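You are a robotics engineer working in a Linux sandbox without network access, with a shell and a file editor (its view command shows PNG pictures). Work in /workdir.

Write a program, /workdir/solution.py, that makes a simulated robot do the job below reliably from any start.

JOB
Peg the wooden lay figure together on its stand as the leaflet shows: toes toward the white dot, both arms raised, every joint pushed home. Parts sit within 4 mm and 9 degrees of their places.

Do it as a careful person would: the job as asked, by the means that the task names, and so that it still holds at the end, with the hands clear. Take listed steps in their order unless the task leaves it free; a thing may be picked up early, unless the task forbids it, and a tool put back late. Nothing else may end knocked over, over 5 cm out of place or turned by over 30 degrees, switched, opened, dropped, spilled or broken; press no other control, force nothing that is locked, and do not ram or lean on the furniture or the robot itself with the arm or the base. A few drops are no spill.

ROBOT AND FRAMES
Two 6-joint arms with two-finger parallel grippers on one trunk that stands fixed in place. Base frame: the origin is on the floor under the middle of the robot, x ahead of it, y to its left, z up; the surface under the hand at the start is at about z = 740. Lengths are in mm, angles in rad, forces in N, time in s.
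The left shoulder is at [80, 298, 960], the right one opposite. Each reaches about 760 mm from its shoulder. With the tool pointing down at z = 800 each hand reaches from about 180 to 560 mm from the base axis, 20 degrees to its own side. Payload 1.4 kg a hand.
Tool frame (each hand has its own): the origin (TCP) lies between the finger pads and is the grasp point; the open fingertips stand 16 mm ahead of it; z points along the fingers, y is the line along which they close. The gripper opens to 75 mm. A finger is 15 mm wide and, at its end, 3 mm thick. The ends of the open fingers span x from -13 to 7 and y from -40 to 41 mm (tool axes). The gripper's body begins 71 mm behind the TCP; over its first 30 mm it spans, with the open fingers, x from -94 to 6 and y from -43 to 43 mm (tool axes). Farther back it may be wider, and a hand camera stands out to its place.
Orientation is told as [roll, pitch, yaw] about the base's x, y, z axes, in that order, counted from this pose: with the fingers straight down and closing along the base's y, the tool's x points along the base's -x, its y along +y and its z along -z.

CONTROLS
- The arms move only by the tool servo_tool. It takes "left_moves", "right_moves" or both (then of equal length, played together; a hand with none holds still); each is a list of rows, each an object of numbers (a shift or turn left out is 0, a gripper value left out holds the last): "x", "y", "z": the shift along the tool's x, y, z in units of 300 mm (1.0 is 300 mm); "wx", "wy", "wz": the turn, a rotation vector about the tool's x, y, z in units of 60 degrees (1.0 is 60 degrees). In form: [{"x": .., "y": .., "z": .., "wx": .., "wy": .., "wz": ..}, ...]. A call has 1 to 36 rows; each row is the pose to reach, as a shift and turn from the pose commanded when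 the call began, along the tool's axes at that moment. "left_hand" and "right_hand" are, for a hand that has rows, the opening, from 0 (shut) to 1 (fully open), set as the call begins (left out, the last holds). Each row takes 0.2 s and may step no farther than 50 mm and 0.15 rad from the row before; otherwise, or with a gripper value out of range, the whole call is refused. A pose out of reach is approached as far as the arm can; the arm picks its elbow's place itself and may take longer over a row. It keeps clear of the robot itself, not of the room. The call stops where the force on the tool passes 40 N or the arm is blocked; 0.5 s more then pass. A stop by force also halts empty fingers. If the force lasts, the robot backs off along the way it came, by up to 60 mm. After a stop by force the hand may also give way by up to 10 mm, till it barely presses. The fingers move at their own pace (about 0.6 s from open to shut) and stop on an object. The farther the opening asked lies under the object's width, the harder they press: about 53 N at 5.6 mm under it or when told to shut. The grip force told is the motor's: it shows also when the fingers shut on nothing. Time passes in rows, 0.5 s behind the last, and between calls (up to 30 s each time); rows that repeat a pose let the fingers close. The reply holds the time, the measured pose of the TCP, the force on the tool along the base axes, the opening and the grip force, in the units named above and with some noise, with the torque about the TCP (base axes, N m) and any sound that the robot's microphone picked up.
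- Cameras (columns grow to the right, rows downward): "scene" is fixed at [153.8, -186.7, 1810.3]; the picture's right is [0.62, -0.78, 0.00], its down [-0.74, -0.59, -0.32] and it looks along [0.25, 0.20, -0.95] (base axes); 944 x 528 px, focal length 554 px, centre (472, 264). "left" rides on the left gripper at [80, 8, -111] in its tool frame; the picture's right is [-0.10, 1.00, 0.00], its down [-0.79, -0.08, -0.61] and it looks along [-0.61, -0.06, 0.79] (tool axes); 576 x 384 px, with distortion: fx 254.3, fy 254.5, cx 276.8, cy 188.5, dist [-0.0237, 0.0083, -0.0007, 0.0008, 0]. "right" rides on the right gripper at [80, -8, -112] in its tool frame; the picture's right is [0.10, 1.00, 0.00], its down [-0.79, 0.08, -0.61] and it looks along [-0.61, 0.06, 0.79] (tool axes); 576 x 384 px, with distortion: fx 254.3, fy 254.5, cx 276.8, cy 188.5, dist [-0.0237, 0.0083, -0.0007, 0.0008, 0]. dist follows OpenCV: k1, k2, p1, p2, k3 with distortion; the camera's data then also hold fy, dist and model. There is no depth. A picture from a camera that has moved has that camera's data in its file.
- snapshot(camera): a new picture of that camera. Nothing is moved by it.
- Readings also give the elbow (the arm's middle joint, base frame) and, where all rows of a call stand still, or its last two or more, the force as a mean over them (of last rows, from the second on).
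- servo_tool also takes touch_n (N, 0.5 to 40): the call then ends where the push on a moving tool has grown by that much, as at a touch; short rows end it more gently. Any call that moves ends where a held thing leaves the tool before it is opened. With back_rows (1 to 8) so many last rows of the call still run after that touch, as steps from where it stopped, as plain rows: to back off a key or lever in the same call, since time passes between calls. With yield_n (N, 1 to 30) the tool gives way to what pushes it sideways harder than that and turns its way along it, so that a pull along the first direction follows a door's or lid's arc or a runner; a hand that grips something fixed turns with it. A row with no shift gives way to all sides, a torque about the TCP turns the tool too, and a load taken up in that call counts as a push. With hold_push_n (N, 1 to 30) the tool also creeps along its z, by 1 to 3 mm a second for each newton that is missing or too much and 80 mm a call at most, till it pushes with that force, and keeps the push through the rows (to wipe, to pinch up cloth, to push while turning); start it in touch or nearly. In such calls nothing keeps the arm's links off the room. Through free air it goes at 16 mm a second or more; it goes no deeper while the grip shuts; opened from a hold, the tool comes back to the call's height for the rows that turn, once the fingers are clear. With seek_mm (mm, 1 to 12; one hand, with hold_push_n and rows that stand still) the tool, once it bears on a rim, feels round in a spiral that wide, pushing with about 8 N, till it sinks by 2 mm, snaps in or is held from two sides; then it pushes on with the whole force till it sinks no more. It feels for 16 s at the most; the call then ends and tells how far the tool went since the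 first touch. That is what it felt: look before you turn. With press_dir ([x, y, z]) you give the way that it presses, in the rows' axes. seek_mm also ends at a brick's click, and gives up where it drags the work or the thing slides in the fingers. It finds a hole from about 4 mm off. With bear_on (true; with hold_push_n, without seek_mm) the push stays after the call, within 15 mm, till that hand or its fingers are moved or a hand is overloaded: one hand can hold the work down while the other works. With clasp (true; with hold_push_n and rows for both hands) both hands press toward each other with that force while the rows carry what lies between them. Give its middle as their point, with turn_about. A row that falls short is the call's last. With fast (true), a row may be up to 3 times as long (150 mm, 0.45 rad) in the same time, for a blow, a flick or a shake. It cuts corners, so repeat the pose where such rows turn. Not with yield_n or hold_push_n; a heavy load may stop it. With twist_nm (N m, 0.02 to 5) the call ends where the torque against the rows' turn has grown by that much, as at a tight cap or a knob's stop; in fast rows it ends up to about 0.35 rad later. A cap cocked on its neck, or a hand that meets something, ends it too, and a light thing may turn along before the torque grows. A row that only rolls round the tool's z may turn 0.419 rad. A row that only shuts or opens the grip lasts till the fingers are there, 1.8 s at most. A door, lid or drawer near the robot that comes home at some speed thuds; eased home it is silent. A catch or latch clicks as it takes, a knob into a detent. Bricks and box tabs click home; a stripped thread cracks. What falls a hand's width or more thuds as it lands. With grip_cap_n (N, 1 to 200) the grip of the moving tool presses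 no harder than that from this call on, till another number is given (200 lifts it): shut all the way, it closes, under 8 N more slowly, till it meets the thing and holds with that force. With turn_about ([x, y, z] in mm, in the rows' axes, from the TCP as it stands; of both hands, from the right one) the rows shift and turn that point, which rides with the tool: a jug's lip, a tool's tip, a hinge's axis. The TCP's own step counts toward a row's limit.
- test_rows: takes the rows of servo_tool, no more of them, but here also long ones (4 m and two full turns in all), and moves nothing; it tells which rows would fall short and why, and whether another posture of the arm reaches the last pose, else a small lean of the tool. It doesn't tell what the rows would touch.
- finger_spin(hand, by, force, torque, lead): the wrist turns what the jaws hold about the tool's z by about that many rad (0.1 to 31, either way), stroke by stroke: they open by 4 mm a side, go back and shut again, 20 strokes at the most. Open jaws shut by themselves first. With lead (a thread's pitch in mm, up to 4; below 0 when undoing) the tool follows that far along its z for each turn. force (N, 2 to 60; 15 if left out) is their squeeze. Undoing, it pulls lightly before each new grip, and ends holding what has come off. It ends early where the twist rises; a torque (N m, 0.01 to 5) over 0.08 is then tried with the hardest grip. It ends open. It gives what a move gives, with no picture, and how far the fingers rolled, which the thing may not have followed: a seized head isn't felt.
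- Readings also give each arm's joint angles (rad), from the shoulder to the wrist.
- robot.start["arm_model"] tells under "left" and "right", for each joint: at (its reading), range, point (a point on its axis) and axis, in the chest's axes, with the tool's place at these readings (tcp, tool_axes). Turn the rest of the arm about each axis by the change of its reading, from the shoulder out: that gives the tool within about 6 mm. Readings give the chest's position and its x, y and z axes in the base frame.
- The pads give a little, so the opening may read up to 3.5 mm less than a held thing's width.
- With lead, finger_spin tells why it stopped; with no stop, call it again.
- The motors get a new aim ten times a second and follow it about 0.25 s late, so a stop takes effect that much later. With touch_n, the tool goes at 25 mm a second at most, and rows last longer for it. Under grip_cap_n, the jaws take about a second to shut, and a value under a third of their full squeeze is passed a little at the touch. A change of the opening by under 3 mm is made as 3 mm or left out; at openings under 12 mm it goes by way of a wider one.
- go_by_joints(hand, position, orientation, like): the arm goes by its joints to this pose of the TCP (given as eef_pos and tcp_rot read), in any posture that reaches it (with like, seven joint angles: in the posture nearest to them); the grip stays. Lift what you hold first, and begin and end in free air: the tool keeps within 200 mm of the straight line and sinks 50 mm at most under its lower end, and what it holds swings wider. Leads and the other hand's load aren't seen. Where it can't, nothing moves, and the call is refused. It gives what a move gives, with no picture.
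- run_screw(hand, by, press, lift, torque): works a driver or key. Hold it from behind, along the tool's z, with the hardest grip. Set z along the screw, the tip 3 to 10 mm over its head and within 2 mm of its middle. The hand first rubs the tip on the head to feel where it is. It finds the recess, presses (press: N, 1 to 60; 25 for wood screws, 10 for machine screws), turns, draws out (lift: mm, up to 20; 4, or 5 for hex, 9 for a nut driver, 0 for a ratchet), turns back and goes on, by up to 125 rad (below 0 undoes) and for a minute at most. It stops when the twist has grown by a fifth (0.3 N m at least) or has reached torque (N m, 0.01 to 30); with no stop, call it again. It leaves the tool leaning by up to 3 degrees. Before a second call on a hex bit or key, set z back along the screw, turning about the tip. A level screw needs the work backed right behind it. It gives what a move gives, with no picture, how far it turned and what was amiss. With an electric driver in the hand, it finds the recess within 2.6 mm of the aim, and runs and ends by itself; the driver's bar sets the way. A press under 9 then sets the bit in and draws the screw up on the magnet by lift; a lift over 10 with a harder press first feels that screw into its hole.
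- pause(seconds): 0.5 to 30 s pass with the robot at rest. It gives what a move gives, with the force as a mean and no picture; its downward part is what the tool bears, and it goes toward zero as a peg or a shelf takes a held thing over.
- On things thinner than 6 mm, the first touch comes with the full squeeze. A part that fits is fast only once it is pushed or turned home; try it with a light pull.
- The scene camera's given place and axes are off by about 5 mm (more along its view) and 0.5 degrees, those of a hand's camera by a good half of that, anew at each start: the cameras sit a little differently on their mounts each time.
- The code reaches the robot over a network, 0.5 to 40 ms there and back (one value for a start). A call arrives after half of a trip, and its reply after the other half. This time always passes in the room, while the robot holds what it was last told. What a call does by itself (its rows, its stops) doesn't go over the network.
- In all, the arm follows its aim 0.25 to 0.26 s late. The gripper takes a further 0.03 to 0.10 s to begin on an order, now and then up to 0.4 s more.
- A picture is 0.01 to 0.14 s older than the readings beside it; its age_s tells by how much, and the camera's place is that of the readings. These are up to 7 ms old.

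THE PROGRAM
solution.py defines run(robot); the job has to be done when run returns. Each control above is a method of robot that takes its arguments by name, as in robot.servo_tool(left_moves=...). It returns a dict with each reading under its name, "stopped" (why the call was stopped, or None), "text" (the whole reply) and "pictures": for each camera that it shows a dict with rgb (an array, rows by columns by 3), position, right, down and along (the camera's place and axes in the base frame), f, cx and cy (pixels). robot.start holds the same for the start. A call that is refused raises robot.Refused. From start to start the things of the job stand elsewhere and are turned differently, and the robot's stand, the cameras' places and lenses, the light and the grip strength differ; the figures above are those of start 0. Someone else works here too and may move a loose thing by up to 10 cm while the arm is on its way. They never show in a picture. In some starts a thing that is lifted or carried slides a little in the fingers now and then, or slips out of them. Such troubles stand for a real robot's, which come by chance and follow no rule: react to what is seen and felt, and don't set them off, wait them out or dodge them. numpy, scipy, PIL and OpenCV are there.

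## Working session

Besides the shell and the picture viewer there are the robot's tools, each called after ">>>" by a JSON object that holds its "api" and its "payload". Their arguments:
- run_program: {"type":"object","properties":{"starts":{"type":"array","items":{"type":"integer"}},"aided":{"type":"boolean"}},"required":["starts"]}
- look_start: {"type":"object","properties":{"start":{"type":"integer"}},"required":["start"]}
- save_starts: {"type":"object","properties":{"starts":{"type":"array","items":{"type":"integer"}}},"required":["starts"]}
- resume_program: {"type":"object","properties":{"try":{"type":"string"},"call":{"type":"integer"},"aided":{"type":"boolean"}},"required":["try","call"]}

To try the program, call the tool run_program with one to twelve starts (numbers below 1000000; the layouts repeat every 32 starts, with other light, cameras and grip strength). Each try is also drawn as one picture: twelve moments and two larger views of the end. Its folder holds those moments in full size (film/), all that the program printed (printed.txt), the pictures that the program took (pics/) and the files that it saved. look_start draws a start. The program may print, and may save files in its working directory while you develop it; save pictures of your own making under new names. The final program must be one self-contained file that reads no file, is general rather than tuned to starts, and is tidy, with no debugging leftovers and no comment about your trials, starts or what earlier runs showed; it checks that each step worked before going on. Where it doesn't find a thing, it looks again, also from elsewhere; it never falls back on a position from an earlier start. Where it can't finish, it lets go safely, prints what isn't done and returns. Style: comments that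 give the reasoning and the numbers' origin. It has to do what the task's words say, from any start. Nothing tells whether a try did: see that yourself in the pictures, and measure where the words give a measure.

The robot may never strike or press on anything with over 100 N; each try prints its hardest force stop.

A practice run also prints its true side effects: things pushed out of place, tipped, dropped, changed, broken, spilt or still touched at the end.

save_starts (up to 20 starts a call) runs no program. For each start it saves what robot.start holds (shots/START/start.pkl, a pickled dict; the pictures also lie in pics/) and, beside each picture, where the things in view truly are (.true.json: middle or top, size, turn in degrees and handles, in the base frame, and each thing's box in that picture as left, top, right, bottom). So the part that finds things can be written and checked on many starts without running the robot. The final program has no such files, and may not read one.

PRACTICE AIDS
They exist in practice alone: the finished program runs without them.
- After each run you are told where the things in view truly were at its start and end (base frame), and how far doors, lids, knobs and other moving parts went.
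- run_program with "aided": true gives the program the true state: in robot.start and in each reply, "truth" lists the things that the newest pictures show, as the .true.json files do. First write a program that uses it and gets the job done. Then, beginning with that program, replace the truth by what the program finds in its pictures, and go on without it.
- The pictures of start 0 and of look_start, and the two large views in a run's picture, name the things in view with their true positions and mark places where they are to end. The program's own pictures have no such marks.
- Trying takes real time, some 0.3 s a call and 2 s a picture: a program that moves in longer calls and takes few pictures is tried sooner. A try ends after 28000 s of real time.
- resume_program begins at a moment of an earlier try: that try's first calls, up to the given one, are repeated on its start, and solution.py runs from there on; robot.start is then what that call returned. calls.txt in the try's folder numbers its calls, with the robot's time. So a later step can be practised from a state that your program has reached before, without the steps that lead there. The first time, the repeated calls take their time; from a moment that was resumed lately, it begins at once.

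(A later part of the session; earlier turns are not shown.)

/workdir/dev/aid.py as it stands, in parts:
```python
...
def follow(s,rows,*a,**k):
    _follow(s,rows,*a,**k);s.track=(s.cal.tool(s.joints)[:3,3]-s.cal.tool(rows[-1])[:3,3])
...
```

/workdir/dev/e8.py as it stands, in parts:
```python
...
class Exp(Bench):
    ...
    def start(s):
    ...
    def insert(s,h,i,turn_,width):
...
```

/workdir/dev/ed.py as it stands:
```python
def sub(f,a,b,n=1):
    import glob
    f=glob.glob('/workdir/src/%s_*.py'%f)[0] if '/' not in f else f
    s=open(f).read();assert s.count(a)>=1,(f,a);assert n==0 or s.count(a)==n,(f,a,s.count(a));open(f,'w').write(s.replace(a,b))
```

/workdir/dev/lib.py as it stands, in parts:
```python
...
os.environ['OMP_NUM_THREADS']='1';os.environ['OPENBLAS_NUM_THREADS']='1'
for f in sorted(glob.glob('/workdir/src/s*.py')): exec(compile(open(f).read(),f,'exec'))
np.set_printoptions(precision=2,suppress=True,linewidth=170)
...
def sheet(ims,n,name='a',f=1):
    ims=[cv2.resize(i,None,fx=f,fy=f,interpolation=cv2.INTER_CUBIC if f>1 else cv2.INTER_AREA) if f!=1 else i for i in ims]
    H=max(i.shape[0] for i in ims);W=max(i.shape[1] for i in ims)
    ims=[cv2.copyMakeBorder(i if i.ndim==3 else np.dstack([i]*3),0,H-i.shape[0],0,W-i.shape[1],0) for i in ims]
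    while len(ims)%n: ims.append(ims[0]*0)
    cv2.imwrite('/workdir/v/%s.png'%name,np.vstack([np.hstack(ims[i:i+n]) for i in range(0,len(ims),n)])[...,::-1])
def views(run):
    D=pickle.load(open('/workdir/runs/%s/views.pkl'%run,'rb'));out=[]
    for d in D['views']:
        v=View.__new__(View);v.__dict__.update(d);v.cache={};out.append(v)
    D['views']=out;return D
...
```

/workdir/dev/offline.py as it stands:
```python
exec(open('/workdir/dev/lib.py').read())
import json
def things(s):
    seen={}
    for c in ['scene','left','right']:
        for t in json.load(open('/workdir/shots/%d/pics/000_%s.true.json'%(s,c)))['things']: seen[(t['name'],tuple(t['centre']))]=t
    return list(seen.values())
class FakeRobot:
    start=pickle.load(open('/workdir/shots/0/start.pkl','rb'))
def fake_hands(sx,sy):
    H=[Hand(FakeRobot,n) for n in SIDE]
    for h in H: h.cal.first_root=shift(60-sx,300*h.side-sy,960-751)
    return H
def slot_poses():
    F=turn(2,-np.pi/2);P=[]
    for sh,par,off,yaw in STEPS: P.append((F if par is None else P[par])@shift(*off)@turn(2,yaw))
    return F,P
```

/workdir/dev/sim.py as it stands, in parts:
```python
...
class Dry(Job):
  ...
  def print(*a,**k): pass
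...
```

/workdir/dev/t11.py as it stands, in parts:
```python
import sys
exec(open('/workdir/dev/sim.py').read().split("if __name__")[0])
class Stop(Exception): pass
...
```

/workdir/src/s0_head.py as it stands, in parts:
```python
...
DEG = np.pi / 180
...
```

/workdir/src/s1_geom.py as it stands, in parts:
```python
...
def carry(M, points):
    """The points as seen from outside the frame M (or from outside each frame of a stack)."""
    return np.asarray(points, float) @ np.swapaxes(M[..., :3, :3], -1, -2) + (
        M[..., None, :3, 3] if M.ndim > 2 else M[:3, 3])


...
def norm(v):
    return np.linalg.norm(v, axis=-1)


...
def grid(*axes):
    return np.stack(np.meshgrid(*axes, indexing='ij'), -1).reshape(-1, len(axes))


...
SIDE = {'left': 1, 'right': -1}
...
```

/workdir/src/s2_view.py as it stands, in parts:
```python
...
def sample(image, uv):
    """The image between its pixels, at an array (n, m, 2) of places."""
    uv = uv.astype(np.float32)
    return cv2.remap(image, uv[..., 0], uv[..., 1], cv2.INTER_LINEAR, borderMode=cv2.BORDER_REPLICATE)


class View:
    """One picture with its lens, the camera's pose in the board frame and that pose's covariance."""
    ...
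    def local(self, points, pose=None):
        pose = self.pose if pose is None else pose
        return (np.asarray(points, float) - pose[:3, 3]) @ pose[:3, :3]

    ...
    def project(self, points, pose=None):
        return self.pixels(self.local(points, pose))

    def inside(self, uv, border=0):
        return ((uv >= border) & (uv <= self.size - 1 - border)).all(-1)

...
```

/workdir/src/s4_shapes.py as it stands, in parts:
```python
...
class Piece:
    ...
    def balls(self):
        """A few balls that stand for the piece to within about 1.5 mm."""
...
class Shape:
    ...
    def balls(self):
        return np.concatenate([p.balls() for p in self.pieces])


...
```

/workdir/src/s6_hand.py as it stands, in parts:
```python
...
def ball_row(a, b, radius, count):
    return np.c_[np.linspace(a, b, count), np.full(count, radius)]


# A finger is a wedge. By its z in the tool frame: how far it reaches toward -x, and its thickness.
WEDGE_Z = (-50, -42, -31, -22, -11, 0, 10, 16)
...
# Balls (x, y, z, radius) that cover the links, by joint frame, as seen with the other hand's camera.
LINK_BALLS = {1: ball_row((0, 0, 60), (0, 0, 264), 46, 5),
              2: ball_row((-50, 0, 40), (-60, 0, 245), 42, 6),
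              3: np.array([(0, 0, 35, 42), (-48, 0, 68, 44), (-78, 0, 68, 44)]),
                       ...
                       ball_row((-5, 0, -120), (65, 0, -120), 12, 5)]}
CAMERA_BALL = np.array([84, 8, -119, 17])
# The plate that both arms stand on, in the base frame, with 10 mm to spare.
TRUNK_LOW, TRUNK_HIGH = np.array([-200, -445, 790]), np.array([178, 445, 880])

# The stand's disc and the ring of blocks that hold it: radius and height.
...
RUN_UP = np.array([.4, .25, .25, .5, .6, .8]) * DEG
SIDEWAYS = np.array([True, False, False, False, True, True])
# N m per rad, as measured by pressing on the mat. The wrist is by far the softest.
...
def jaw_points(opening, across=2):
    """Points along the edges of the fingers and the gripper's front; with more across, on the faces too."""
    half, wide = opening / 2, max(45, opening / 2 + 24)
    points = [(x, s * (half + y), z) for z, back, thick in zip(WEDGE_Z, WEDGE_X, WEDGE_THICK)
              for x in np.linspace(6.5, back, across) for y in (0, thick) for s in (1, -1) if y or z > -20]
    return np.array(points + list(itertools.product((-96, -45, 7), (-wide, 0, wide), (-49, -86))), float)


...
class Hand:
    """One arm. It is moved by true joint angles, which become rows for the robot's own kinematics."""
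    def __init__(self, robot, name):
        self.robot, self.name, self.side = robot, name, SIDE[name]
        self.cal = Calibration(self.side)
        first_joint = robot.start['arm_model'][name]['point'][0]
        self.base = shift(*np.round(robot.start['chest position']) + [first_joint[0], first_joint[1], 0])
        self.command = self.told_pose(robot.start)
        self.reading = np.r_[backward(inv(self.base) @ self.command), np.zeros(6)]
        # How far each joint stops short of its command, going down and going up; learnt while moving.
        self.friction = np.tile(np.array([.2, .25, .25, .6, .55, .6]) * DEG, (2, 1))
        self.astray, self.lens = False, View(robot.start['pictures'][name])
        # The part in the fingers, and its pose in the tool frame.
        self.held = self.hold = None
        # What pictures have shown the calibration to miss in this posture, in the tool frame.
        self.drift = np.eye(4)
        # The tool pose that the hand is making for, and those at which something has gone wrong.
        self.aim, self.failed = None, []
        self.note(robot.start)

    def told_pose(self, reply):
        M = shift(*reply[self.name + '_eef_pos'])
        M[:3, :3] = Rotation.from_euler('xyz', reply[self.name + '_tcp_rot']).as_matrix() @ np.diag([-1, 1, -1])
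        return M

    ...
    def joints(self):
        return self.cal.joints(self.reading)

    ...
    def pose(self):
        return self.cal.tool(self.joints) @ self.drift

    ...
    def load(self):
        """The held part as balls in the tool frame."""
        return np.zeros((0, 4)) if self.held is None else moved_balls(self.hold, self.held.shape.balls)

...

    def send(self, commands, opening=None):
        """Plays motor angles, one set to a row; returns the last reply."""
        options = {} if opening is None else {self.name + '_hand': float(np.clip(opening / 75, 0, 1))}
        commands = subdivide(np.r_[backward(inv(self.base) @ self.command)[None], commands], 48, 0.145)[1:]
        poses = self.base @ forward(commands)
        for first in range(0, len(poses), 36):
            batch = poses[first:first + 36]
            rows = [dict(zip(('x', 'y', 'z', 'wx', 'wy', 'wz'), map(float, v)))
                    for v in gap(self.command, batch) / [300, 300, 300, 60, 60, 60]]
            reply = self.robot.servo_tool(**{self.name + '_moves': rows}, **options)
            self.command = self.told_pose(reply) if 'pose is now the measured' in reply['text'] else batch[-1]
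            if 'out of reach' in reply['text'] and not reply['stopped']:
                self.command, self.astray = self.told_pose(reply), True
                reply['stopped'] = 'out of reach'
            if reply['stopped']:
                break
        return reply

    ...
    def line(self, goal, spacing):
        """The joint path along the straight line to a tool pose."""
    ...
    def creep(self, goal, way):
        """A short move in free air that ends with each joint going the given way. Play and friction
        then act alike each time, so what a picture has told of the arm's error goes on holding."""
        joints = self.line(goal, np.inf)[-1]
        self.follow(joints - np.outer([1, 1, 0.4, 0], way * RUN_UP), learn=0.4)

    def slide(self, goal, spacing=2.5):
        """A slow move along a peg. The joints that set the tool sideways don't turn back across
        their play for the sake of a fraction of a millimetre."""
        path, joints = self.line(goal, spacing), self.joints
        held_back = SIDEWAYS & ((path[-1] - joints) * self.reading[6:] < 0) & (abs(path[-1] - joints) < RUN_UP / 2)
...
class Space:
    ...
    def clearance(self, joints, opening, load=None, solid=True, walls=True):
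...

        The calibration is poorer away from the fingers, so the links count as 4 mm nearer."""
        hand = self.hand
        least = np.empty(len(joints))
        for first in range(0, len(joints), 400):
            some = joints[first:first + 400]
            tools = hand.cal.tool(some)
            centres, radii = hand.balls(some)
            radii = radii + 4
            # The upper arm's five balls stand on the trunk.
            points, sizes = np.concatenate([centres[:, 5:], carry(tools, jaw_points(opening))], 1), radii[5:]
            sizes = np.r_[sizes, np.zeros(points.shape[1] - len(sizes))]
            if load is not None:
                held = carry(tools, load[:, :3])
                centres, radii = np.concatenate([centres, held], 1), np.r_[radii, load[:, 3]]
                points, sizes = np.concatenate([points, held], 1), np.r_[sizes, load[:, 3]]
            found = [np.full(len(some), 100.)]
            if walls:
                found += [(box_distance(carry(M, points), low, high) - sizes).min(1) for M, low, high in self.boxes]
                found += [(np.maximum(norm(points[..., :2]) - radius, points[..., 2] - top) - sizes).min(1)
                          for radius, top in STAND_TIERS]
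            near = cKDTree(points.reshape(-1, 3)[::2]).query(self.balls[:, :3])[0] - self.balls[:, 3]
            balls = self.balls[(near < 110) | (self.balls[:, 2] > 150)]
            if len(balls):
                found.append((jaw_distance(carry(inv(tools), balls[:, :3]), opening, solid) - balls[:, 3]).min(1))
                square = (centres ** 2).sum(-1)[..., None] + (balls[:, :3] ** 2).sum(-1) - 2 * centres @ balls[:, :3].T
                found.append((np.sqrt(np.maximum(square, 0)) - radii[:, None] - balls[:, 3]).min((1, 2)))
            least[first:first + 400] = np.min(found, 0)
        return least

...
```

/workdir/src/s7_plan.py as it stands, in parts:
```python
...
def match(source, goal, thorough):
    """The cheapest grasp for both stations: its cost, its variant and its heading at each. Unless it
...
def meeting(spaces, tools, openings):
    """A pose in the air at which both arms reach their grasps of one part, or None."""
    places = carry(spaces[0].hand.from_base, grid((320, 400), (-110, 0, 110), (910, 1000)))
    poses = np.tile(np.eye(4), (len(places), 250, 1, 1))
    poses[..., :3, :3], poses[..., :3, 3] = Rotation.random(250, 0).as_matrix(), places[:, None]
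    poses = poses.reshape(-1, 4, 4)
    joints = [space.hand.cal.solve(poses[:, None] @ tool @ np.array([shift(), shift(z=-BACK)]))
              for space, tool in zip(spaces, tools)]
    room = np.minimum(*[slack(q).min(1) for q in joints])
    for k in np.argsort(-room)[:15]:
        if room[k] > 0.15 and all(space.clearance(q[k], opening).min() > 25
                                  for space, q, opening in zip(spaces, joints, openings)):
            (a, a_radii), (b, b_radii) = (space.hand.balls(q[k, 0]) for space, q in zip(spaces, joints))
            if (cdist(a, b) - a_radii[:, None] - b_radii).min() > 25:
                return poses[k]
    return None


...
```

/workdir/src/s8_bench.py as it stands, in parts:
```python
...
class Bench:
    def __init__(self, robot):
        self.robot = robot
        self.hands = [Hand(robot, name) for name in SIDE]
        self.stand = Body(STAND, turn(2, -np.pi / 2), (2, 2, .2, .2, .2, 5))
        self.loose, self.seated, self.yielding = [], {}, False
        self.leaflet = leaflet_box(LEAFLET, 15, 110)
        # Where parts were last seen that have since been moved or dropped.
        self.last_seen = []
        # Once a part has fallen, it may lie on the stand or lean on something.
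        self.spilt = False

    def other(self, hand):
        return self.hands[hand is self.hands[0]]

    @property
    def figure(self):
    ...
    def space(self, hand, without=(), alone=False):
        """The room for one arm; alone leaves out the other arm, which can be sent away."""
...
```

```bash
cd /workdir; cp -r src dev/src_old4; echo "waist:"; grep -h -A12 "PICK waist" runs/01[789]_*/out.txt | grep -E "PICK|width" | cut -c1-110 | head -24
python3 - <<'E'
import re,glob,collections,numpy as np
d=collections.defaultdict(list);p=collections.defaultdict(list)
for f in glob.glob('runs/019_*/out.txt'):
    st=None
    for l in open(f):
        m=re.match(r'\s+SEAT (\d+)',l)
        if m: st=int(m[1])
        m=re.match(r'\s+e \[(.*?)\] (\S+) par \[(.*?)\] (\S+)',l)
        if m: d[st].append(float(m[4]));p[st].append(float(m[2]))
for k in sorted(d): print(k,len(d[k]),'par',np.percentile(d[k],[0,10,50]).round(2),'part',np.percentile(p[k],[0,10,50]).round(2))
E
grep -n "" src/s3_calib.py | sed -n '1,45p' | cut -c1-170
```

```text
waist:
PICK waist ball left [  -8. -171.   16.] pitch 38 w 31/51 cost 3.2 call 287 t 388
   width 28.7 hold [-1.4  2.  -1.5 -0.3  0.9  5. ] 0.83
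PICK waist ball right [ -72. -284.   16.] pitch 45 w 31/51 cost 3.1 call 269 t 363
   width 28.8 hold [ 1.5 -0.9  1.7  0.8  0.6 -2.3] 0.88
PICK waist ball right [-179.  -57.   16.] pitch 38 w 31/51 cost 3.2 call 298 t 390
   width 29.0 hold [ 1.7  1.6  0.5  1.5 -0.8  0.3] 0.92
PICK waist ball right [  -8. -171.   16.] pitch 45 w 31/51 cost 3.1 call 302 t 404
   width 28.8 hold [-1.4  0.6 -0.3  0.4  1.7 -0.1] 0.92
PICK waist ball left [-199.  -43.   16.] pitch 52 w 31/51 cost 3.2 call 298 t 392
   width 28.8 hold [-0.8  0.7  0.1 -2.3 -0.7 -1.4] 0.71
PICK waist ball left [-182.  150.   16.] pitch 52 w 31/51 cost 3.9 call 458 t 537
   width 28.8 hold [-0.2 -1.3 -0.3  1.1  0.2 -8.9] 0.85
PICK waist ball left [-182.  152.   15.] pitch 45 w 31/51 cost 9.5 call 635 t 703
   width 28.8 hold [-0.4  0.2  0.3  0.2  0.3  2.4] 0.92
PICK waist ball right [ -72. -284.   16.] pitch 45 w 31/51 cost 3.1 call 295 t 419
   width 28.8 hold [-0.2 -0.3  0.  -0.3  1.1 -0.8] 0.88
PICK waist ball left [118.   8.   7.] pitch 52 w 6/26 cost 9.4 call 328 t 455
   width 4.6 hold [-0.1  0.7 -1.  -5.7  2.1 -1.4] 0.71
PICK waist ball right [-179.  -57.   16.] pitch 52 w 31/51 cost 3.2 call 288 t 398
   width 29.0 hold [-0.7 -0.8 -0.3 -0.9  1.  -1.2] 0.91
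0 41 par [0.53 0.57 0.69] part [0.67 0.85 0.89]
1 38 par [0.47 0.63 0.72] part [0.48 0.73 0.91]
2 36 par [0.75 0.86 0.91] part [0.64 0.76 0.82]
3 35 par [0.72 0.81 0.88] part [0.81 0.82 0.88]
4 31 par [0.8  0.85 0.94] part [0.87 0.9  0.94]
5 29 par [0.87 0.9  0.93] part [0.88 0.9  0.92]
6 34 par [0.36 0.72 0.87] part [0.76 0.79 0.83]
7 114 par [0.6  0.75 0.87] part [0.65 0.79 0.92]
8 27 par [0.35 0.8  0.91] part [0.69 0.82 0.88]
9 20 par [0.45 0.6  0.86] part [0.81 0.87 0.9 ]
10 22 par [0.51 0.78 0.9 ] part [0.79 0.87 0.92]
11 85 par [0.76 0.84 0.88] part [0.14 0.53 0.89]
12 25 par [0.7  0.77 0.83] part [0.66 0.84 0.93]
13 23 par [0.13 0.93 0.94] part [0.24 0.84 0.9 ]
14 9 par [0.93 0.95 0.96] part [0.92 0.93 0.94]
15 14 par [0.38 0.74 0.91] part [0.88 0.9  0.91]
16 14 par [0.94 0.94 0.96] part [0.88 0.89 0.92]
1:# ---------------------------------------------------------------------------------------------
2:# Calibration: where each hand and its camera truly are
3:# ---------------------------------------------------------------------------------------------
4:
5:# The board as measured in pictures: a 760 x 320 mat, 11 mm thick, with its pins' middles 3.3 mm up.
6:MAT_LOW, MAT_HIGH, TABLE_Z = np.array([-220., -380.]), np.array([100., 380.]), -11.
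7:PINS = np.array([(x, y, 3.3) for x, ys in ((45, (300,)), (50, (210, 140, -140, -210, -280)),
8:                                           (-50, (290, 140, -140, -230)), (-145, (140, -140)),
9:                                           (-155, (290, 220, 45, -50, -250))) for y in ys])
10:
11:# The edges of the left hand's open fingers in its tool frame (the right hand mirrors them), each
12:# run with the finger on the same side. They are the mean of many camera mountings.
13:FINGER_EDGES = [np.array(edge) for edge in (
14:    [(6, -57.8, -42.7), (6, -55.5, -37.1), (6, -52.9, -31.0), (6, -50.1, -24.4), (6, -47.1, -17.1),
15:     (6, -44.1, -8.6), (6, -42.2, 2.3), (6, -39.9, 14.6)],
16:    [(3.1, -37.5, 16.5), (-7.2, -37.5, 14.8), (-13.8, -37.5, 7.5), (-19.9, -37.5, -0.2),
17:     (-25.3, -37.5, -8.2), (-30.5, -37.5, -15.9), (-35.4, -37.5, -23.3), (-40.1, -37.5, -30.5)],
18:    [(-30.6, 37.5, -21.8), (-26.4, 37.5, -14.8), (-22.2, 37.5, -7.4), (-17.7, 37.5, 0.2),
19:     (-12.0, 37.5, 7.0), (-6.0, 37.5, 13.8), (3.9, 37.5, 14.4)],
20:    [(6, 40.2, 14.8), (6, 43.1, -0.4), (6, 45.6, -13.0), (6, 49.5, -22.3), (6, 52.9, -30.5),
21:     (6, 56.0, -37.8), (6, 58.7, -44.3), (6, 60.5, -50.8), (6, 60.7, -57.3)])]
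22:
23:
24:def peak_offset(strength, offsets):
25:    """Where along each row the strength peaks, by a parabola through the top three, and how high."""
26:    k = np.clip(strength.argmax(1), 1, len(offsets) - 2)
27:    a, b, c = (strength[np.arange(len(k)), k + i] for i in (-1, 0, 1))
28:    step = np.clip(0.5 * (a - c) / np.minimum(a - 2 * b + c, -1e-9), -1, 1)
29:    return offsets[k] + step * (offsets[1] - offsets[0]), b
30:
31:
32:def fit_mount(view, side):
33:    """How far (6-vector in the tool frame) the camera sits off its mount, from the open fingers."""
34:    points = np.concatenate(FINGER_EDGES) * [1, side, 1]
35:    ahead = points + 0.01 * np.concatenate([np.gradient(e, axis=0) for e in FINGER_EDGES]) * [1, side, 1]
36:    grey = view.smooth.mean(2)
37:
38:    def edges(x):
39:        camera = motion(x) @ nominal_mount(side)
40:        uv = view.project(points, camera)
41:        along = unit(view.project(ahead, camera) - uv)
42:        flow = np.stack([view.project(points, motion(x + d) @ nominal_mount(side)) - uv for d in np.eye(6)], -1)
43:        return uv, side * np.c_[along[:, 1], -along[:, 0]], flow
44:
45:    uv, normal, flow = edges(np.zeros(6))
```

```bash
cd /workdir; cat > /tmp/e1.py <<'E'
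import sys;sys.path.insert(0,'dev')
from ed import sub
import re,glob
# hand.other
for f in glob.glob('src/s*.py')+['dev/aid.py','dev/sim.py']:
    s=open(f).read();t=re.sub(r'\b(?:self|s)\.other\((\w+(?:\[0\])?)\)',r'\1.other',s)
    if t!=s: open(f,'w').write(t);print(f)
sub('s8','''    def other(self, hand):
        return self.hands[hand is self.hands[0]]

''','')
sub('s8','''        self.hands = [Hand(robot, name) for name in SIDE]
''','''        self.hands = left, right = [Hand(robot, name) for name in SIDE]
        left.other, right.other = right, left
''')
sub('s6','''        self.astray, self.lens = False, View(robot.start['pictures'][name])
''','''        self.other, self.astray, self.lens = None, False, View(robot.start['pictures'][name])
''')
sub('s6','''            self.command = self.told_pose(reply) if 'pose is now the measured' in reply['text'] else batch[-1]
''','''            self.command = batch[-1]
            # A stop of one arm sets the command of both to where they are.
            for hand in (self, self.other) if 'pose is now the measured' in reply['text'] else ():
                hand.command = hand.told_pose(reply)
''')
# self collision
sub('s6','''LINK_BALLS = {1: ball_row((0, 0, 60), (0, 0, 264), 46, 5),
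''','''LINK_BALLS = {0: np.array([(0, 0, -50, 46)]),
              1: ball_row((0, 0, 0), (0, 0, 264), 46, 6),
''')
sub('s6','''CAMERA_BALL = np.array([84, 8, -119, 17])
''','''CAMERA_BALL = np.array([84, 8, -119, 17])
# So many of these balls make the shoulder and upper arm, and so many the arm as far as the wrist.
UPPER_ARM, TO_WRIST = 7, 16
''')
sub('s6','''            radii = radii + 4
            # The upper arm's five balls stand on the trunk.
            points, sizes = np.concatenate([centres[:, 5:], carry(tools, jaw_points(opening))], 1), radii[5:]
            sizes = np.r_[sizes, np.zeros(points.shape[1] - len(sizes))]
            if load is not None:
                held = carry(tools, load[:, :3])
                centres, radii = np.concatenate([centres, held], 1), np.r_[radii, load[:, 3]]
                points, sizes = np.concatenate([points, held], 1), np.r_[sizes, load[:, 3]]
            found = [np.full(len(some), 100.)]
            if walls:
''','''            radii = radii + 4
            if load is not None:
                centres, radii = np.concatenate([centres, carry(tools, load[:, :3])], 1), np.r_[radii, load[:, 3]]
            # The upper arm stands on the trunk, so it is left out of what has to clear the walls.
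            jaws = jaw_points(opening)
            points = np.concatenate([centres[:, UPPER_ARM:], carry(tools, jaws)], 1)
            sizes = np.r_[radii[UPPER_ARM:], np.zeros(len(jaws))]
            found = [np.full(len(some), 100.)]
            if walls:
                # The hand against its own upper arm: no calibration comes in, so it needs less of a margin.
                hand_on = slice(TO_WRIST - UPPER_ARM, None)
                found.append(ball_gap(points[:, hand_on], sizes[hand_on], centres[:, :UPPER_ARM], radii[:UPPER_ARM]) + 14)
''')
sub('s6','''                square = (centres ** 2).sum(-1)[..., None] + (balls[:, :3] ** 2).sum(-1) - 2 * centres @ balls[:, :3].T
                found.append((np.sqrt(np.maximum(square, 0)) - radii[:, None] - balls[:, 3]).min((1, 2)))
''','''                found.append(ball_gap(centres, radii, balls[:, :3], balls[:, 3]))
''')
sub('s6','''# A finger is a wedge.''','''def ball_gap(a, a_radii, b, b_radii):
    """The least distance between two sets of balls, or between the sets of two stacks."""
    square = (a ** 2).sum(-1)[..., None] + (b ** 2).sum(-1)[..., None, :] - 2 * a @ np.swapaxes(b, -1, -2)
    return (np.sqrt(np.maximum(square, 0)) - a_radii[:, None] - b_radii).min((-2, -1))


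# A finger is a wedge.''')
sub('s7','''            (a, a_radii), (b, b_radii) = (space.hand.balls(q[k, 0]) for space, q in zip(spaces, joints))
            if (cdist(a, b) - a_radii[:, None] - b_radii).min() > 25:
''','''            if ball_gap(*spaces[0].hand.balls(joints[0][k, 0]), *spaces[1].hand.balls(joints[1][k, 0])) > 25:
''')
# creep
sub('s6','''SIDEWAYS = np.array''','''# Shoulder and elbow have this much more friction when they lift the outstretched arm.
LIFTING = np.array([0, .3, .3, 0, 0, 0]) * DEG
SIDEWAYS = np.array''')
sub('s6','''        joints = self.line(goal, np.inf)[-1]
        self.follow(joints - np.outer([1, 1, 0.4, 0], way * RUN_UP), learn=0.4)
''','''        joints = self.line(goal, np.inf)[-1]
        for _ in range(3):
            self.follow(joints - np.outer([1, 1, 0.4, 0], way * RUN_UP + (way > 0) * LIFTING), learn=0.4)
            miss = self.pose[:3, 3] - goal[:3, 3]
            if norm(miss[:2]) < 0.8 and abs(miss[2]) < 2.5:
                break
''')
sub('s6','''    def send(self, commands, opening=None):
        """Plays motor angles, one set to a row; returns the last reply."""
        options = {} if opening is None else {self.name + '_hand': float(np.clip(opening / 75, 0, 1))}
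''','''    def send(self, commands, opening=None, **options):
        """Plays motor angles, one set to a row; returns the last reply."""
        if opening is not None:
            options[self.name + '_hand'] = float(np.clip(opening / 75, 0, 1))
''')
E
python3 /tmp/e1.py; cat dev/sim.py | head -70; grep -n "left the tool" runs/019*/calls.txt runs/018*/calls.txt | cut -c1-200 | head
```

```text
src/s8_bench.py
src/s9_job.py
dev/aid.py
dev/sim.py
"""kinematic dry run of the planning with perfect sight"""
exec(open('/workdir/dev/offline.py').read())
import resource
CEN={'foot':(0,-14,16.5),'arm':(26.2,0,14.5)};BYNAME={s.name:s for s in SHAPES}
STANDS={0:(508,80),1:(610,80),2:(560,80),3:(560,80),8:(560,80),4:(460,80),5:(410,-70),6:(410,80),7:(500,-20),9:(460,30),10:(560,-120),11:(560,-20),14:(560,-20),12:(510,80),15:(510,80),13:(510,20)}
class R:
    start=FakeRobot.start
class DHand(Hand):
    rows=0
    def follow(s,rows,opening=None,learn=0):
        DHand.rows+=len(rows)+3.5;s.reading=s.plan_motors(np.array(rows))[1]
        if opening is not None: s.width=opening
    def set_opening(s,o): DHand.rows+=5;s.width=o or s.want-1.5
class Dry(Job):
    def look(s,h,picture=None,learn=True):
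        v=copy.copy(h.lens);v.pose=h.pose@h.cal.mount;o=h.other
        v.own_jaws = [Body(jaw_shape(round(h.width), False), inv(h.cal.mount))];v.other_jaws = [Body(jaw_shape(round(o.width), True), o.pose)];return v
    def grip(s,hand,part,leg):
        G=leg.grasp;hand.want=leg.width;s.log.append('%s%s%.0f%s'%(part.shape.name[:4],hand.name[0].upper(),np.degrees(np.arctan2(-G[2,0],-G[2,2])),'p' if leg.width<7 else ''));Job.grip(s,hand,part,leg)
    def put_down(s,h,b):
        s.log[-1]+='(down)';p=h.held;Job.put_down(s,h,b)
        if p not in s.loose: 
            s.log[-1]+='(tip)';c=p.centre;a=unit(np.cross(UP,b[:3,2]));p.pose=motion(np.r_[0,0,0,a*20])@b;p.pose=shift(*(c-p.centre)[:2],-carry(p.pose,p.shape.corners)[:,2].min())@p.pose;s.loose.append(p)
    def lay_aside(s,h): 
        s.log[-1]+='(LAY)';p=h.held;Job.lay_aside(s,h);p.pose=shift(*s.last_seen[0][:2])@p.shape.rests[-1];s.loose.append(p)
    def hand_over(s,leg): s.log[-1]+='(over)';return Job.hand_over(s,leg)
    def observe(s,part,spread,arrived=(),earlier=()):
        if earlier: s.log[-1]+='(2nd)'
        return Job.observe(s,part,spread,arrived,earlier)
    def get_bearings(s): pass
    def search(s): raise SystemExit
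    def recover(s,t): s.log.append('\n   !!%s\n'%t);Job.recover(s,t)
def fit(bodies,*a,**k):
    for b in bodies: b.support=1
def scene(n,o=None,seed=None):
    o=np.array([*(STANDS[n] if o is None else o),751.]);o0=np.array([*STANDS[n],751.])
    s=Dry(R);s.log=[];s.hands=[DHand(R,x) for x in SIDE]
    for h in s.hands: h.cal.first_root=shift(60-o[0],300*h.side-o[1],209);h.reading=h.plan_motors(s.parking(h)[None])[1]
    if os.path.exists('/workdir/dev/found%d.pkl'%n):
        F,L=pickle.load(open('/workdir/dev/found%d.pkl'%n,'rb'));s.leaflet=leaflet_box(L);s.loose=[Body(BYNAME[a],b,c) for a,b,c in F];return s,o
    s.leaflet=leaflet_box(LEAFLET)
    for t in things(n):
        if t['name'][7:] in BYNAME:
            sh=BYNAME[t['name'][7:]];c=np.array(t['centre'])-o0
            s.loose.append(Body(sh,shift(c[0],c[1],ground(c))@turn(2,t['yaw']*DEG)@sh.rests[t['tilt']>60]))
    rng=np.random.default_rng(n)
    while s.missing:
        c=rng.uniform([-200,-350],[80,350]);sh=s.missing[0]
        if min(norm(p.centre[:2]-c) for p in s.loose)>60 and norm(c)>120: s.loose.append(Body(sh,shift(*c)@turn(2,c[0])@sh.rests[0]))
    return s,o
if __name__=='__main__':
  _p=print
  def print(*a,**k): pass
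  for n in map(int,sys.argv[1:]):
    s,o=scene(n);t=time.time();DHand.rows=0
    try: s.assemble();s.finish()
    except SystemExit: pass
    _p(n,o[:2],'n',len(s.seated),'cpu %.0f robot %.0f MB %d'%(time.time()-t,DHand.rows*.2,resource.getrusage(0).ru_maxrss//1024),' '.join(s.log),flush=True)
```

```bash
cd /workdir; python3 - <<'E'
import json,glob
for n in range(16):
    T={}
    for f in glob.glob('shots/%d/pics/*.true.json'%n):
        d=json.load(open(f));d=d if isinstance(d,list) else d.get('things',d)
        for t in d:
            if not any(k in t['name'] for k in 'foot shin thigh pelvis waist torso neck head arm hand'.split()): T[t['name']]=t
    print(n,[(k,v.get('centre',v.get('top')),v.get('yaw'),v.get('tilt')) for k,v in T.items()])
E
grep -h "^origin" runs/01[6789]_*/out.txt | cut -c1-120
```

```text
0 []
1 []
2 []
3 []
4 []
5 []
6 []
7 []
8 []
9 []
10 []
11 []
12 []
13 []
14 []
15 []
origin [508.  80. 751.] 17 stand [-0.18  0.07  0.21  0.05 -0.05  0.07] 0.84 call 43 t 50
origin [558.  80. 751.] 17 stand [-0.08  0.08 -0.1   0.05 -0.1  -0.18] 0.83 call 51 t 59
origin [458.  80. 751.] 16 stand [-0.15  0.08  0.05  0.09  0.03 -0.11] 0.82 call 82 t 171
origin None 17 stand [-0.19  0.12 -0.07  0.07  0.05 -0.04] 0.83 call 55 t 89
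origin [508.  80. 751.] 17 stand [-0.24  0.08  0.14  0.03 -0.04  0.04] 0.84 call 43 t 50
origin [508.  30. 751.] 17 stand [-0.2   0.1  -0.11  0.06 -0.01 -0.05] 0.84 call 53 t 90
origin [458.  30. 751.] 17 stand [-0.16  0.07 -0.03  0.02  0.07  0.04] 0.84 call 53 t 87
origin [508.  80. 751.] 17 stand [-0.14  0.04 -0.03  0.01 -0.05 -0.07] 0.84 call 43 t 50
origin [608.  80. 751.] 17 stand [-0.1   0.09  0.11  0.1   0.02 -0.08] 0.81 call 52 t 87
origin [508.  30. 751.] 17 stand [-0.09  0.04 -0.29  0.05 -0.02 -0.01] 0.83 call 53 t 92
origin [558.  80. 751.] 17 stand [-0.12  0.08 -0.21 -0.02 -0.06 -0.18] 0.84 call 70 t 133
origin [458.  30. 751.] 17 stand [-0.11  0.08 -0.17  0.1  -0.01  0.02] 0.83 call 55 t 89
```

View /workdir/start0/pics/000_scene.png

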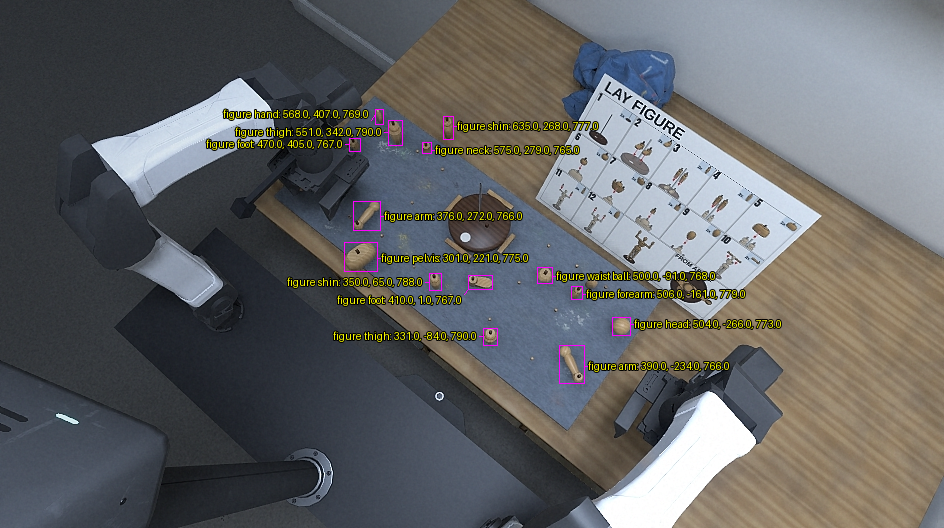

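```bash
cd /workdir; cat dev/offline.py | cut -c1-220; echo ------; head -30 dev/t11.py | cut -c1-220; echo -----; cat dev/state.py | cut -c1-200; du -sh runs; df -h /workdir | tail -1
```

```text
exec(open('/workdir/dev/lib.py').read())
import json
def things(s):
    seen={}
    for c in ['scene','left','right']:
        for t in json.load(open('/workdir/shots/%d/pics/000_%s.true.json'%(s,c)))['things']: seen[(t['name'],tuple(t['centre']))]=t
    return list(seen.values())
class FakeRobot:
    start=pickle.load(open('/workdir/shots/0/start.pkl','rb'))
def fake_hands(sx,sy):
    H=[Hand(FakeRobot,n) for n in SIDE]
    for h in H: h.cal.first_root=shift(60-sx,300*h.side-sy,960-751)
    return H
def slot_poses():
    F=turn(2,-np.pi/2);P=[]
    for sh,par,off,yaw in STEPS: P.append((F if par is None else P[par])@shift(*off)@turn(2,yaw))
    return F,P
------
import sys
exec(open('/workdir/dev/sim.py').read().split("if __name__")[0])
class Stop(Exception): pass
def upto(n):
    s,o=scene(n)
    def rec(t): raise Stop(t)
    s.recover=rec;s.snap=None
    adv=s.advance
    def advance(): s.keep=list(s.loose);adv()
    s.advance=advance
    try: s.assemble()
    except Stop as e: print(n,' '.join(s.log),e);import traceback;s.tb=e.args[0].__traceback__
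    return s
def frames(tb):
    d={}
    while tb: d[tb.tb_frame.f_code.co_name]=tb.tb_frame.f_locals;tb=tb.tb_next
    return d
def desc(T): return 'at %s z %s y %s'%(T[:3,3].round(),T[:3,2].round(2),T[:3,1].round(2))
-----
import io
class _P(pickle.Pickler):
    def persistent_id(s,o):
        if isinstance(o,Rec): return ('robot',)
        if isinstance(o,Shape): return ('jaws',)+o.key if o.name=='gripper' else ('shape',o.name)
        if isinstance(o,type) and o.__name__ in globals() and globals()[o.__name__] is o and o.__module__ not in('numpy','builtins') and not o.__module__.startswith('scipy'): return ('class',o.__name_
    def reducer_override(s,o):
        if isinstance(o,(Bench,Hand,Calibration,Body,View)):
            d=dict(o.__dict__)
            if isinstance(o,View): d['cache']={}
            return (copyreg._reconstructor,(type(o),object,None),d)
        return NotImplemented
import copyreg
def dump(obj,name):
    with open(name,'wb') as f: _P(f).dump(obj)
def undump(name,robot):
    class U(pickle.Unpickler):
        def persistent_load(s,p):
            if p[0]=='robot': return robot
            if p[0]=='jaws': return jaw_shape(*p[1:])
            if p[0]=='shape': return {x.name:x for x in SHAPES+[STAND]}[p[1]]
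            return globals()[p[1]]
    return U(open(name,'rb')).load()

_js=jaw_shape
def jaw_shape(*k):
    x=_js(*k);x.key=k;return x
2.3G	runs
/dev/vda        252G  3.8G   78G   5% /
```

```bash
cd /workdir; cat dev/lib.py | cut -c1-200; cat dev/rec.py | cut -c1-200; ls runs/019_start1 | head -8 | tr '\n' ' '; sed -n '/^class Calibration/,$p' src/s3_calib.py | grep -E "def |\"\"\"" | cut -c1-150
```

```text
import os,sys,glob,pickle,time
os.environ['OMP_NUM_THREADS']='1';os.environ['OPENBLAS_NUM_THREADS']='1'
for f in sorted(glob.glob('/workdir/src/s*.py')): exec(compile(open(f).read(),f,'exec'))
np.set_printoptions(precision=2,suppress=True,linewidth=170)
def load(run): return pickle.load(open('/workdir/runs/%s/log.pkl'%run,'rb'))
def sheet(ims,n,name='a',f=1):
    ims=[cv2.resize(i,None,fx=f,fy=f,interpolation=cv2.INTER_CUBIC if f>1 else cv2.INTER_AREA) if f!=1 else i for i in ims]
    H=max(i.shape[0] for i in ims);W=max(i.shape[1] for i in ims)
    ims=[cv2.copyMakeBorder(i if i.ndim==3 else np.dstack([i]*3),0,H-i.shape[0],0,W-i.shape[1],0) for i in ims]
    while len(ims)%n: ims.append(ims[0]*0)
    cv2.imwrite('/workdir/v/%s.png'%name,np.vstack([np.hstack(ims[i:i+n]) for i in range(0,len(ims),n)])[...,::-1])
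def views(run):
    D=pickle.load(open('/workdir/runs/%s/views.pkl'%run,'rb'));out=[]
    for d in D['views']:
        v=View.__new__(View);v.__dict__.update(d);v.cache={};out.append(v)
    D['views']=out;return D
def tpose(D,t):
    st=[u for u in D['truth'] if u['name']=='figure board'][0]
    return np.array(t['centre'])-[st['centre'][0]+60,st['centre'][1],751]
def crop(v,c,r,n=300):
    """upright virtual pinhole view toward c, half width r mm"""
    eye=v.pose[:3,3];d=c-eye;L=norm(d);d=d/L;right=unit(np.cross(d,UP));down=np.cross(d,right)
    g=(np.arange(n)-(n-1)/2)/(n/2)*r;P=c+g[None,:,None]*right+g[:,None,None]*down
    uv=v.project(P).astype(np.float32)
    return cv2.remap(v.rgb,uv[...,0],uv[...,1],cv2.INTER_CUBIC),(lambda Q:(lambda q:np.stack([q@right,q@down],-1)/(q@d)[...,None]*L/r*(n/2)+(n-1)/2)(Q-eye))

def recal(run):
    D=views(run)
    for n in SIDE:
        c=Calibration(SIDE[n]);c.mount=D['cal'][n]['mount'];vs=[v for v in D['views'] if v.name==n]
        for v in vs:
            c.place(v);v.ev=match_pins(v,6 if len(c.evidence)<2 else 4)
            if v.ev: c.learn(v.reading,v.ev)
        for v in vs:
            c.place(v)
            if v.ev: apply_evidence(v,v.ev)
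        print(n,len(c.evidence),len(vs),c.x);D['cal'][n]=c.__dict__
    for v in D['views']: v.cache={}
    D['views']=[v.__dict__ for v in D['views']];pickle.dump(D,open('/workdir/runs/%s/views.pkl'%run,'wb'))

class _U(pickle.Unpickler):
    def persistent_load(s,p):
        if p[0]=='robot': return None
        if p[0]=='jaws': return jaw_shape(*p[1:])
        if p[0]=='shape': return {x.name:x for x in SHAPES+[STAND]}[p[1]]
        return globals().get(p[1],Bench)
def undump(f): return _U(open('/workdir/runs/'+f,'rb')).load()
import pickle,time
LOG=[]
class Rec:
    """records every call"""
    def __init__(s,robot):
        s._r=robot;s.start=robot.start;s.Refused=robot.Refused;s.n=0;s.tag='';LOG.append(dict(kind='start',r=robot.start))
    def __getattr__(s,name):
        def call(**kw):
            t=time.time();r=getattr(s._r,name)(**kw);s.n+=1;s.last=r
            LOG.append(dict(kind=name,kw=kw,r={k:v for k,v in r.items() if k!="pictures"},n=s.n,real=time.time()-t,tag=s.tag));return r
        return call
def save(): pickle.dump(LOG,open('log.pkl','wb'))
OUT=open('out.txt','w')
def say(*a): print(*a,file=OUT,flush=True)
np.set_printoptions(precision=2,suppress=True,linewidth=170)
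def extra(r): return [l for l in r['text'].split('\n') if not l.startswith(('clock','left_','right_','chest','stops so','left joints','right joints'))]
call0052.pkl call0116.pkl call0132.pkl call0162.pkl call0186.pkl call0217.pkl call0244.pkl call0271.pkl     """Turns an arm's readings into true poses in the board frame, fitted to all its pictures so far.
    motor angles and, for each joint, the side (-1 to 1) of its play that the motor leans on."""
    def __init__(self, side):
    def play(self):
    def root(self):
    def bend(self, q, x=None):
        """True joint angles less the motors', play aside."""
    def joints(self, reading, x=None):
    def tool(self, joints, x=None):
    def solve(self, tool):
        """The true joint angles that put the tool there."""
    def cameras(self, readings):
        """The camera poses, their change with the 28 numbers, and their scatter."""
    def place(self, view):
    def learn_mount(self, view):
    def learn(self, reading, evidence):
def apply_evidence(view, evidence):
    """Moves the view to the pose that its evidence and its present pose agree on."""
```

```bash
cd /workdir; ls runs/*/views.pkl | tr '\n' ' '; cat > /tmp/t.py <<'E'
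exec(open('/workdir/dev/lib.py').read())
ims=[]
for run in [f.split('/')[-2] for f in sorted(glob.glob('/workdir/runs/*/views.pkl'))][-5:]:
    D=views(run);g=np.arange(-70,70.1,.5);P=grid(g,g,[20.]).reshape(len(g),len(g),3);A=[]
    for v in D['views']:
        uv=v.project(P);ok=v.inside(uv,2)&(v.local(P)[...,2]>40)
        if ok.mean()>.9: A.append(sample(v.smooth,uv))
    M=np.median(A,0);w=M.min(2);k=np.argwhere((w>.6*w[norm(P[...,:2])<55].max())&(norm(P[...,:2])<55));c=P[k[:,0],k[:,1]]
    print(run,len(A),c.mean(0),np.sqrt(len(c)*.25/np.pi),w[k[:,0],k[:,1]].mean(),np.median(w[norm(P[...,:2])<55]));ims.append(M.astype(np.uint8))
sheet(ims,5,'a')
E
python3 /tmp/t.py
```

```text
runs/006_start0/views.pkl runs/006_start3/views.pkl runs/007_start0/views.pkl runs/007_start3/views.pkl 006_start0 11 [-48.95   0.    20.  ] 8.209879316982539 210.06172 59.36348
006_start3 14 [-49.04  -1.29  20.  ] 8.565654018541943 200.17445 71.55948
007_start0 33 [-45.9    0.53  20.  ] 10.299357726127791 190.9877 68.665245
007_start3 34 [-45.69  -0.94  20.  ] 10.771441570838682 188.58444 77.74113
```

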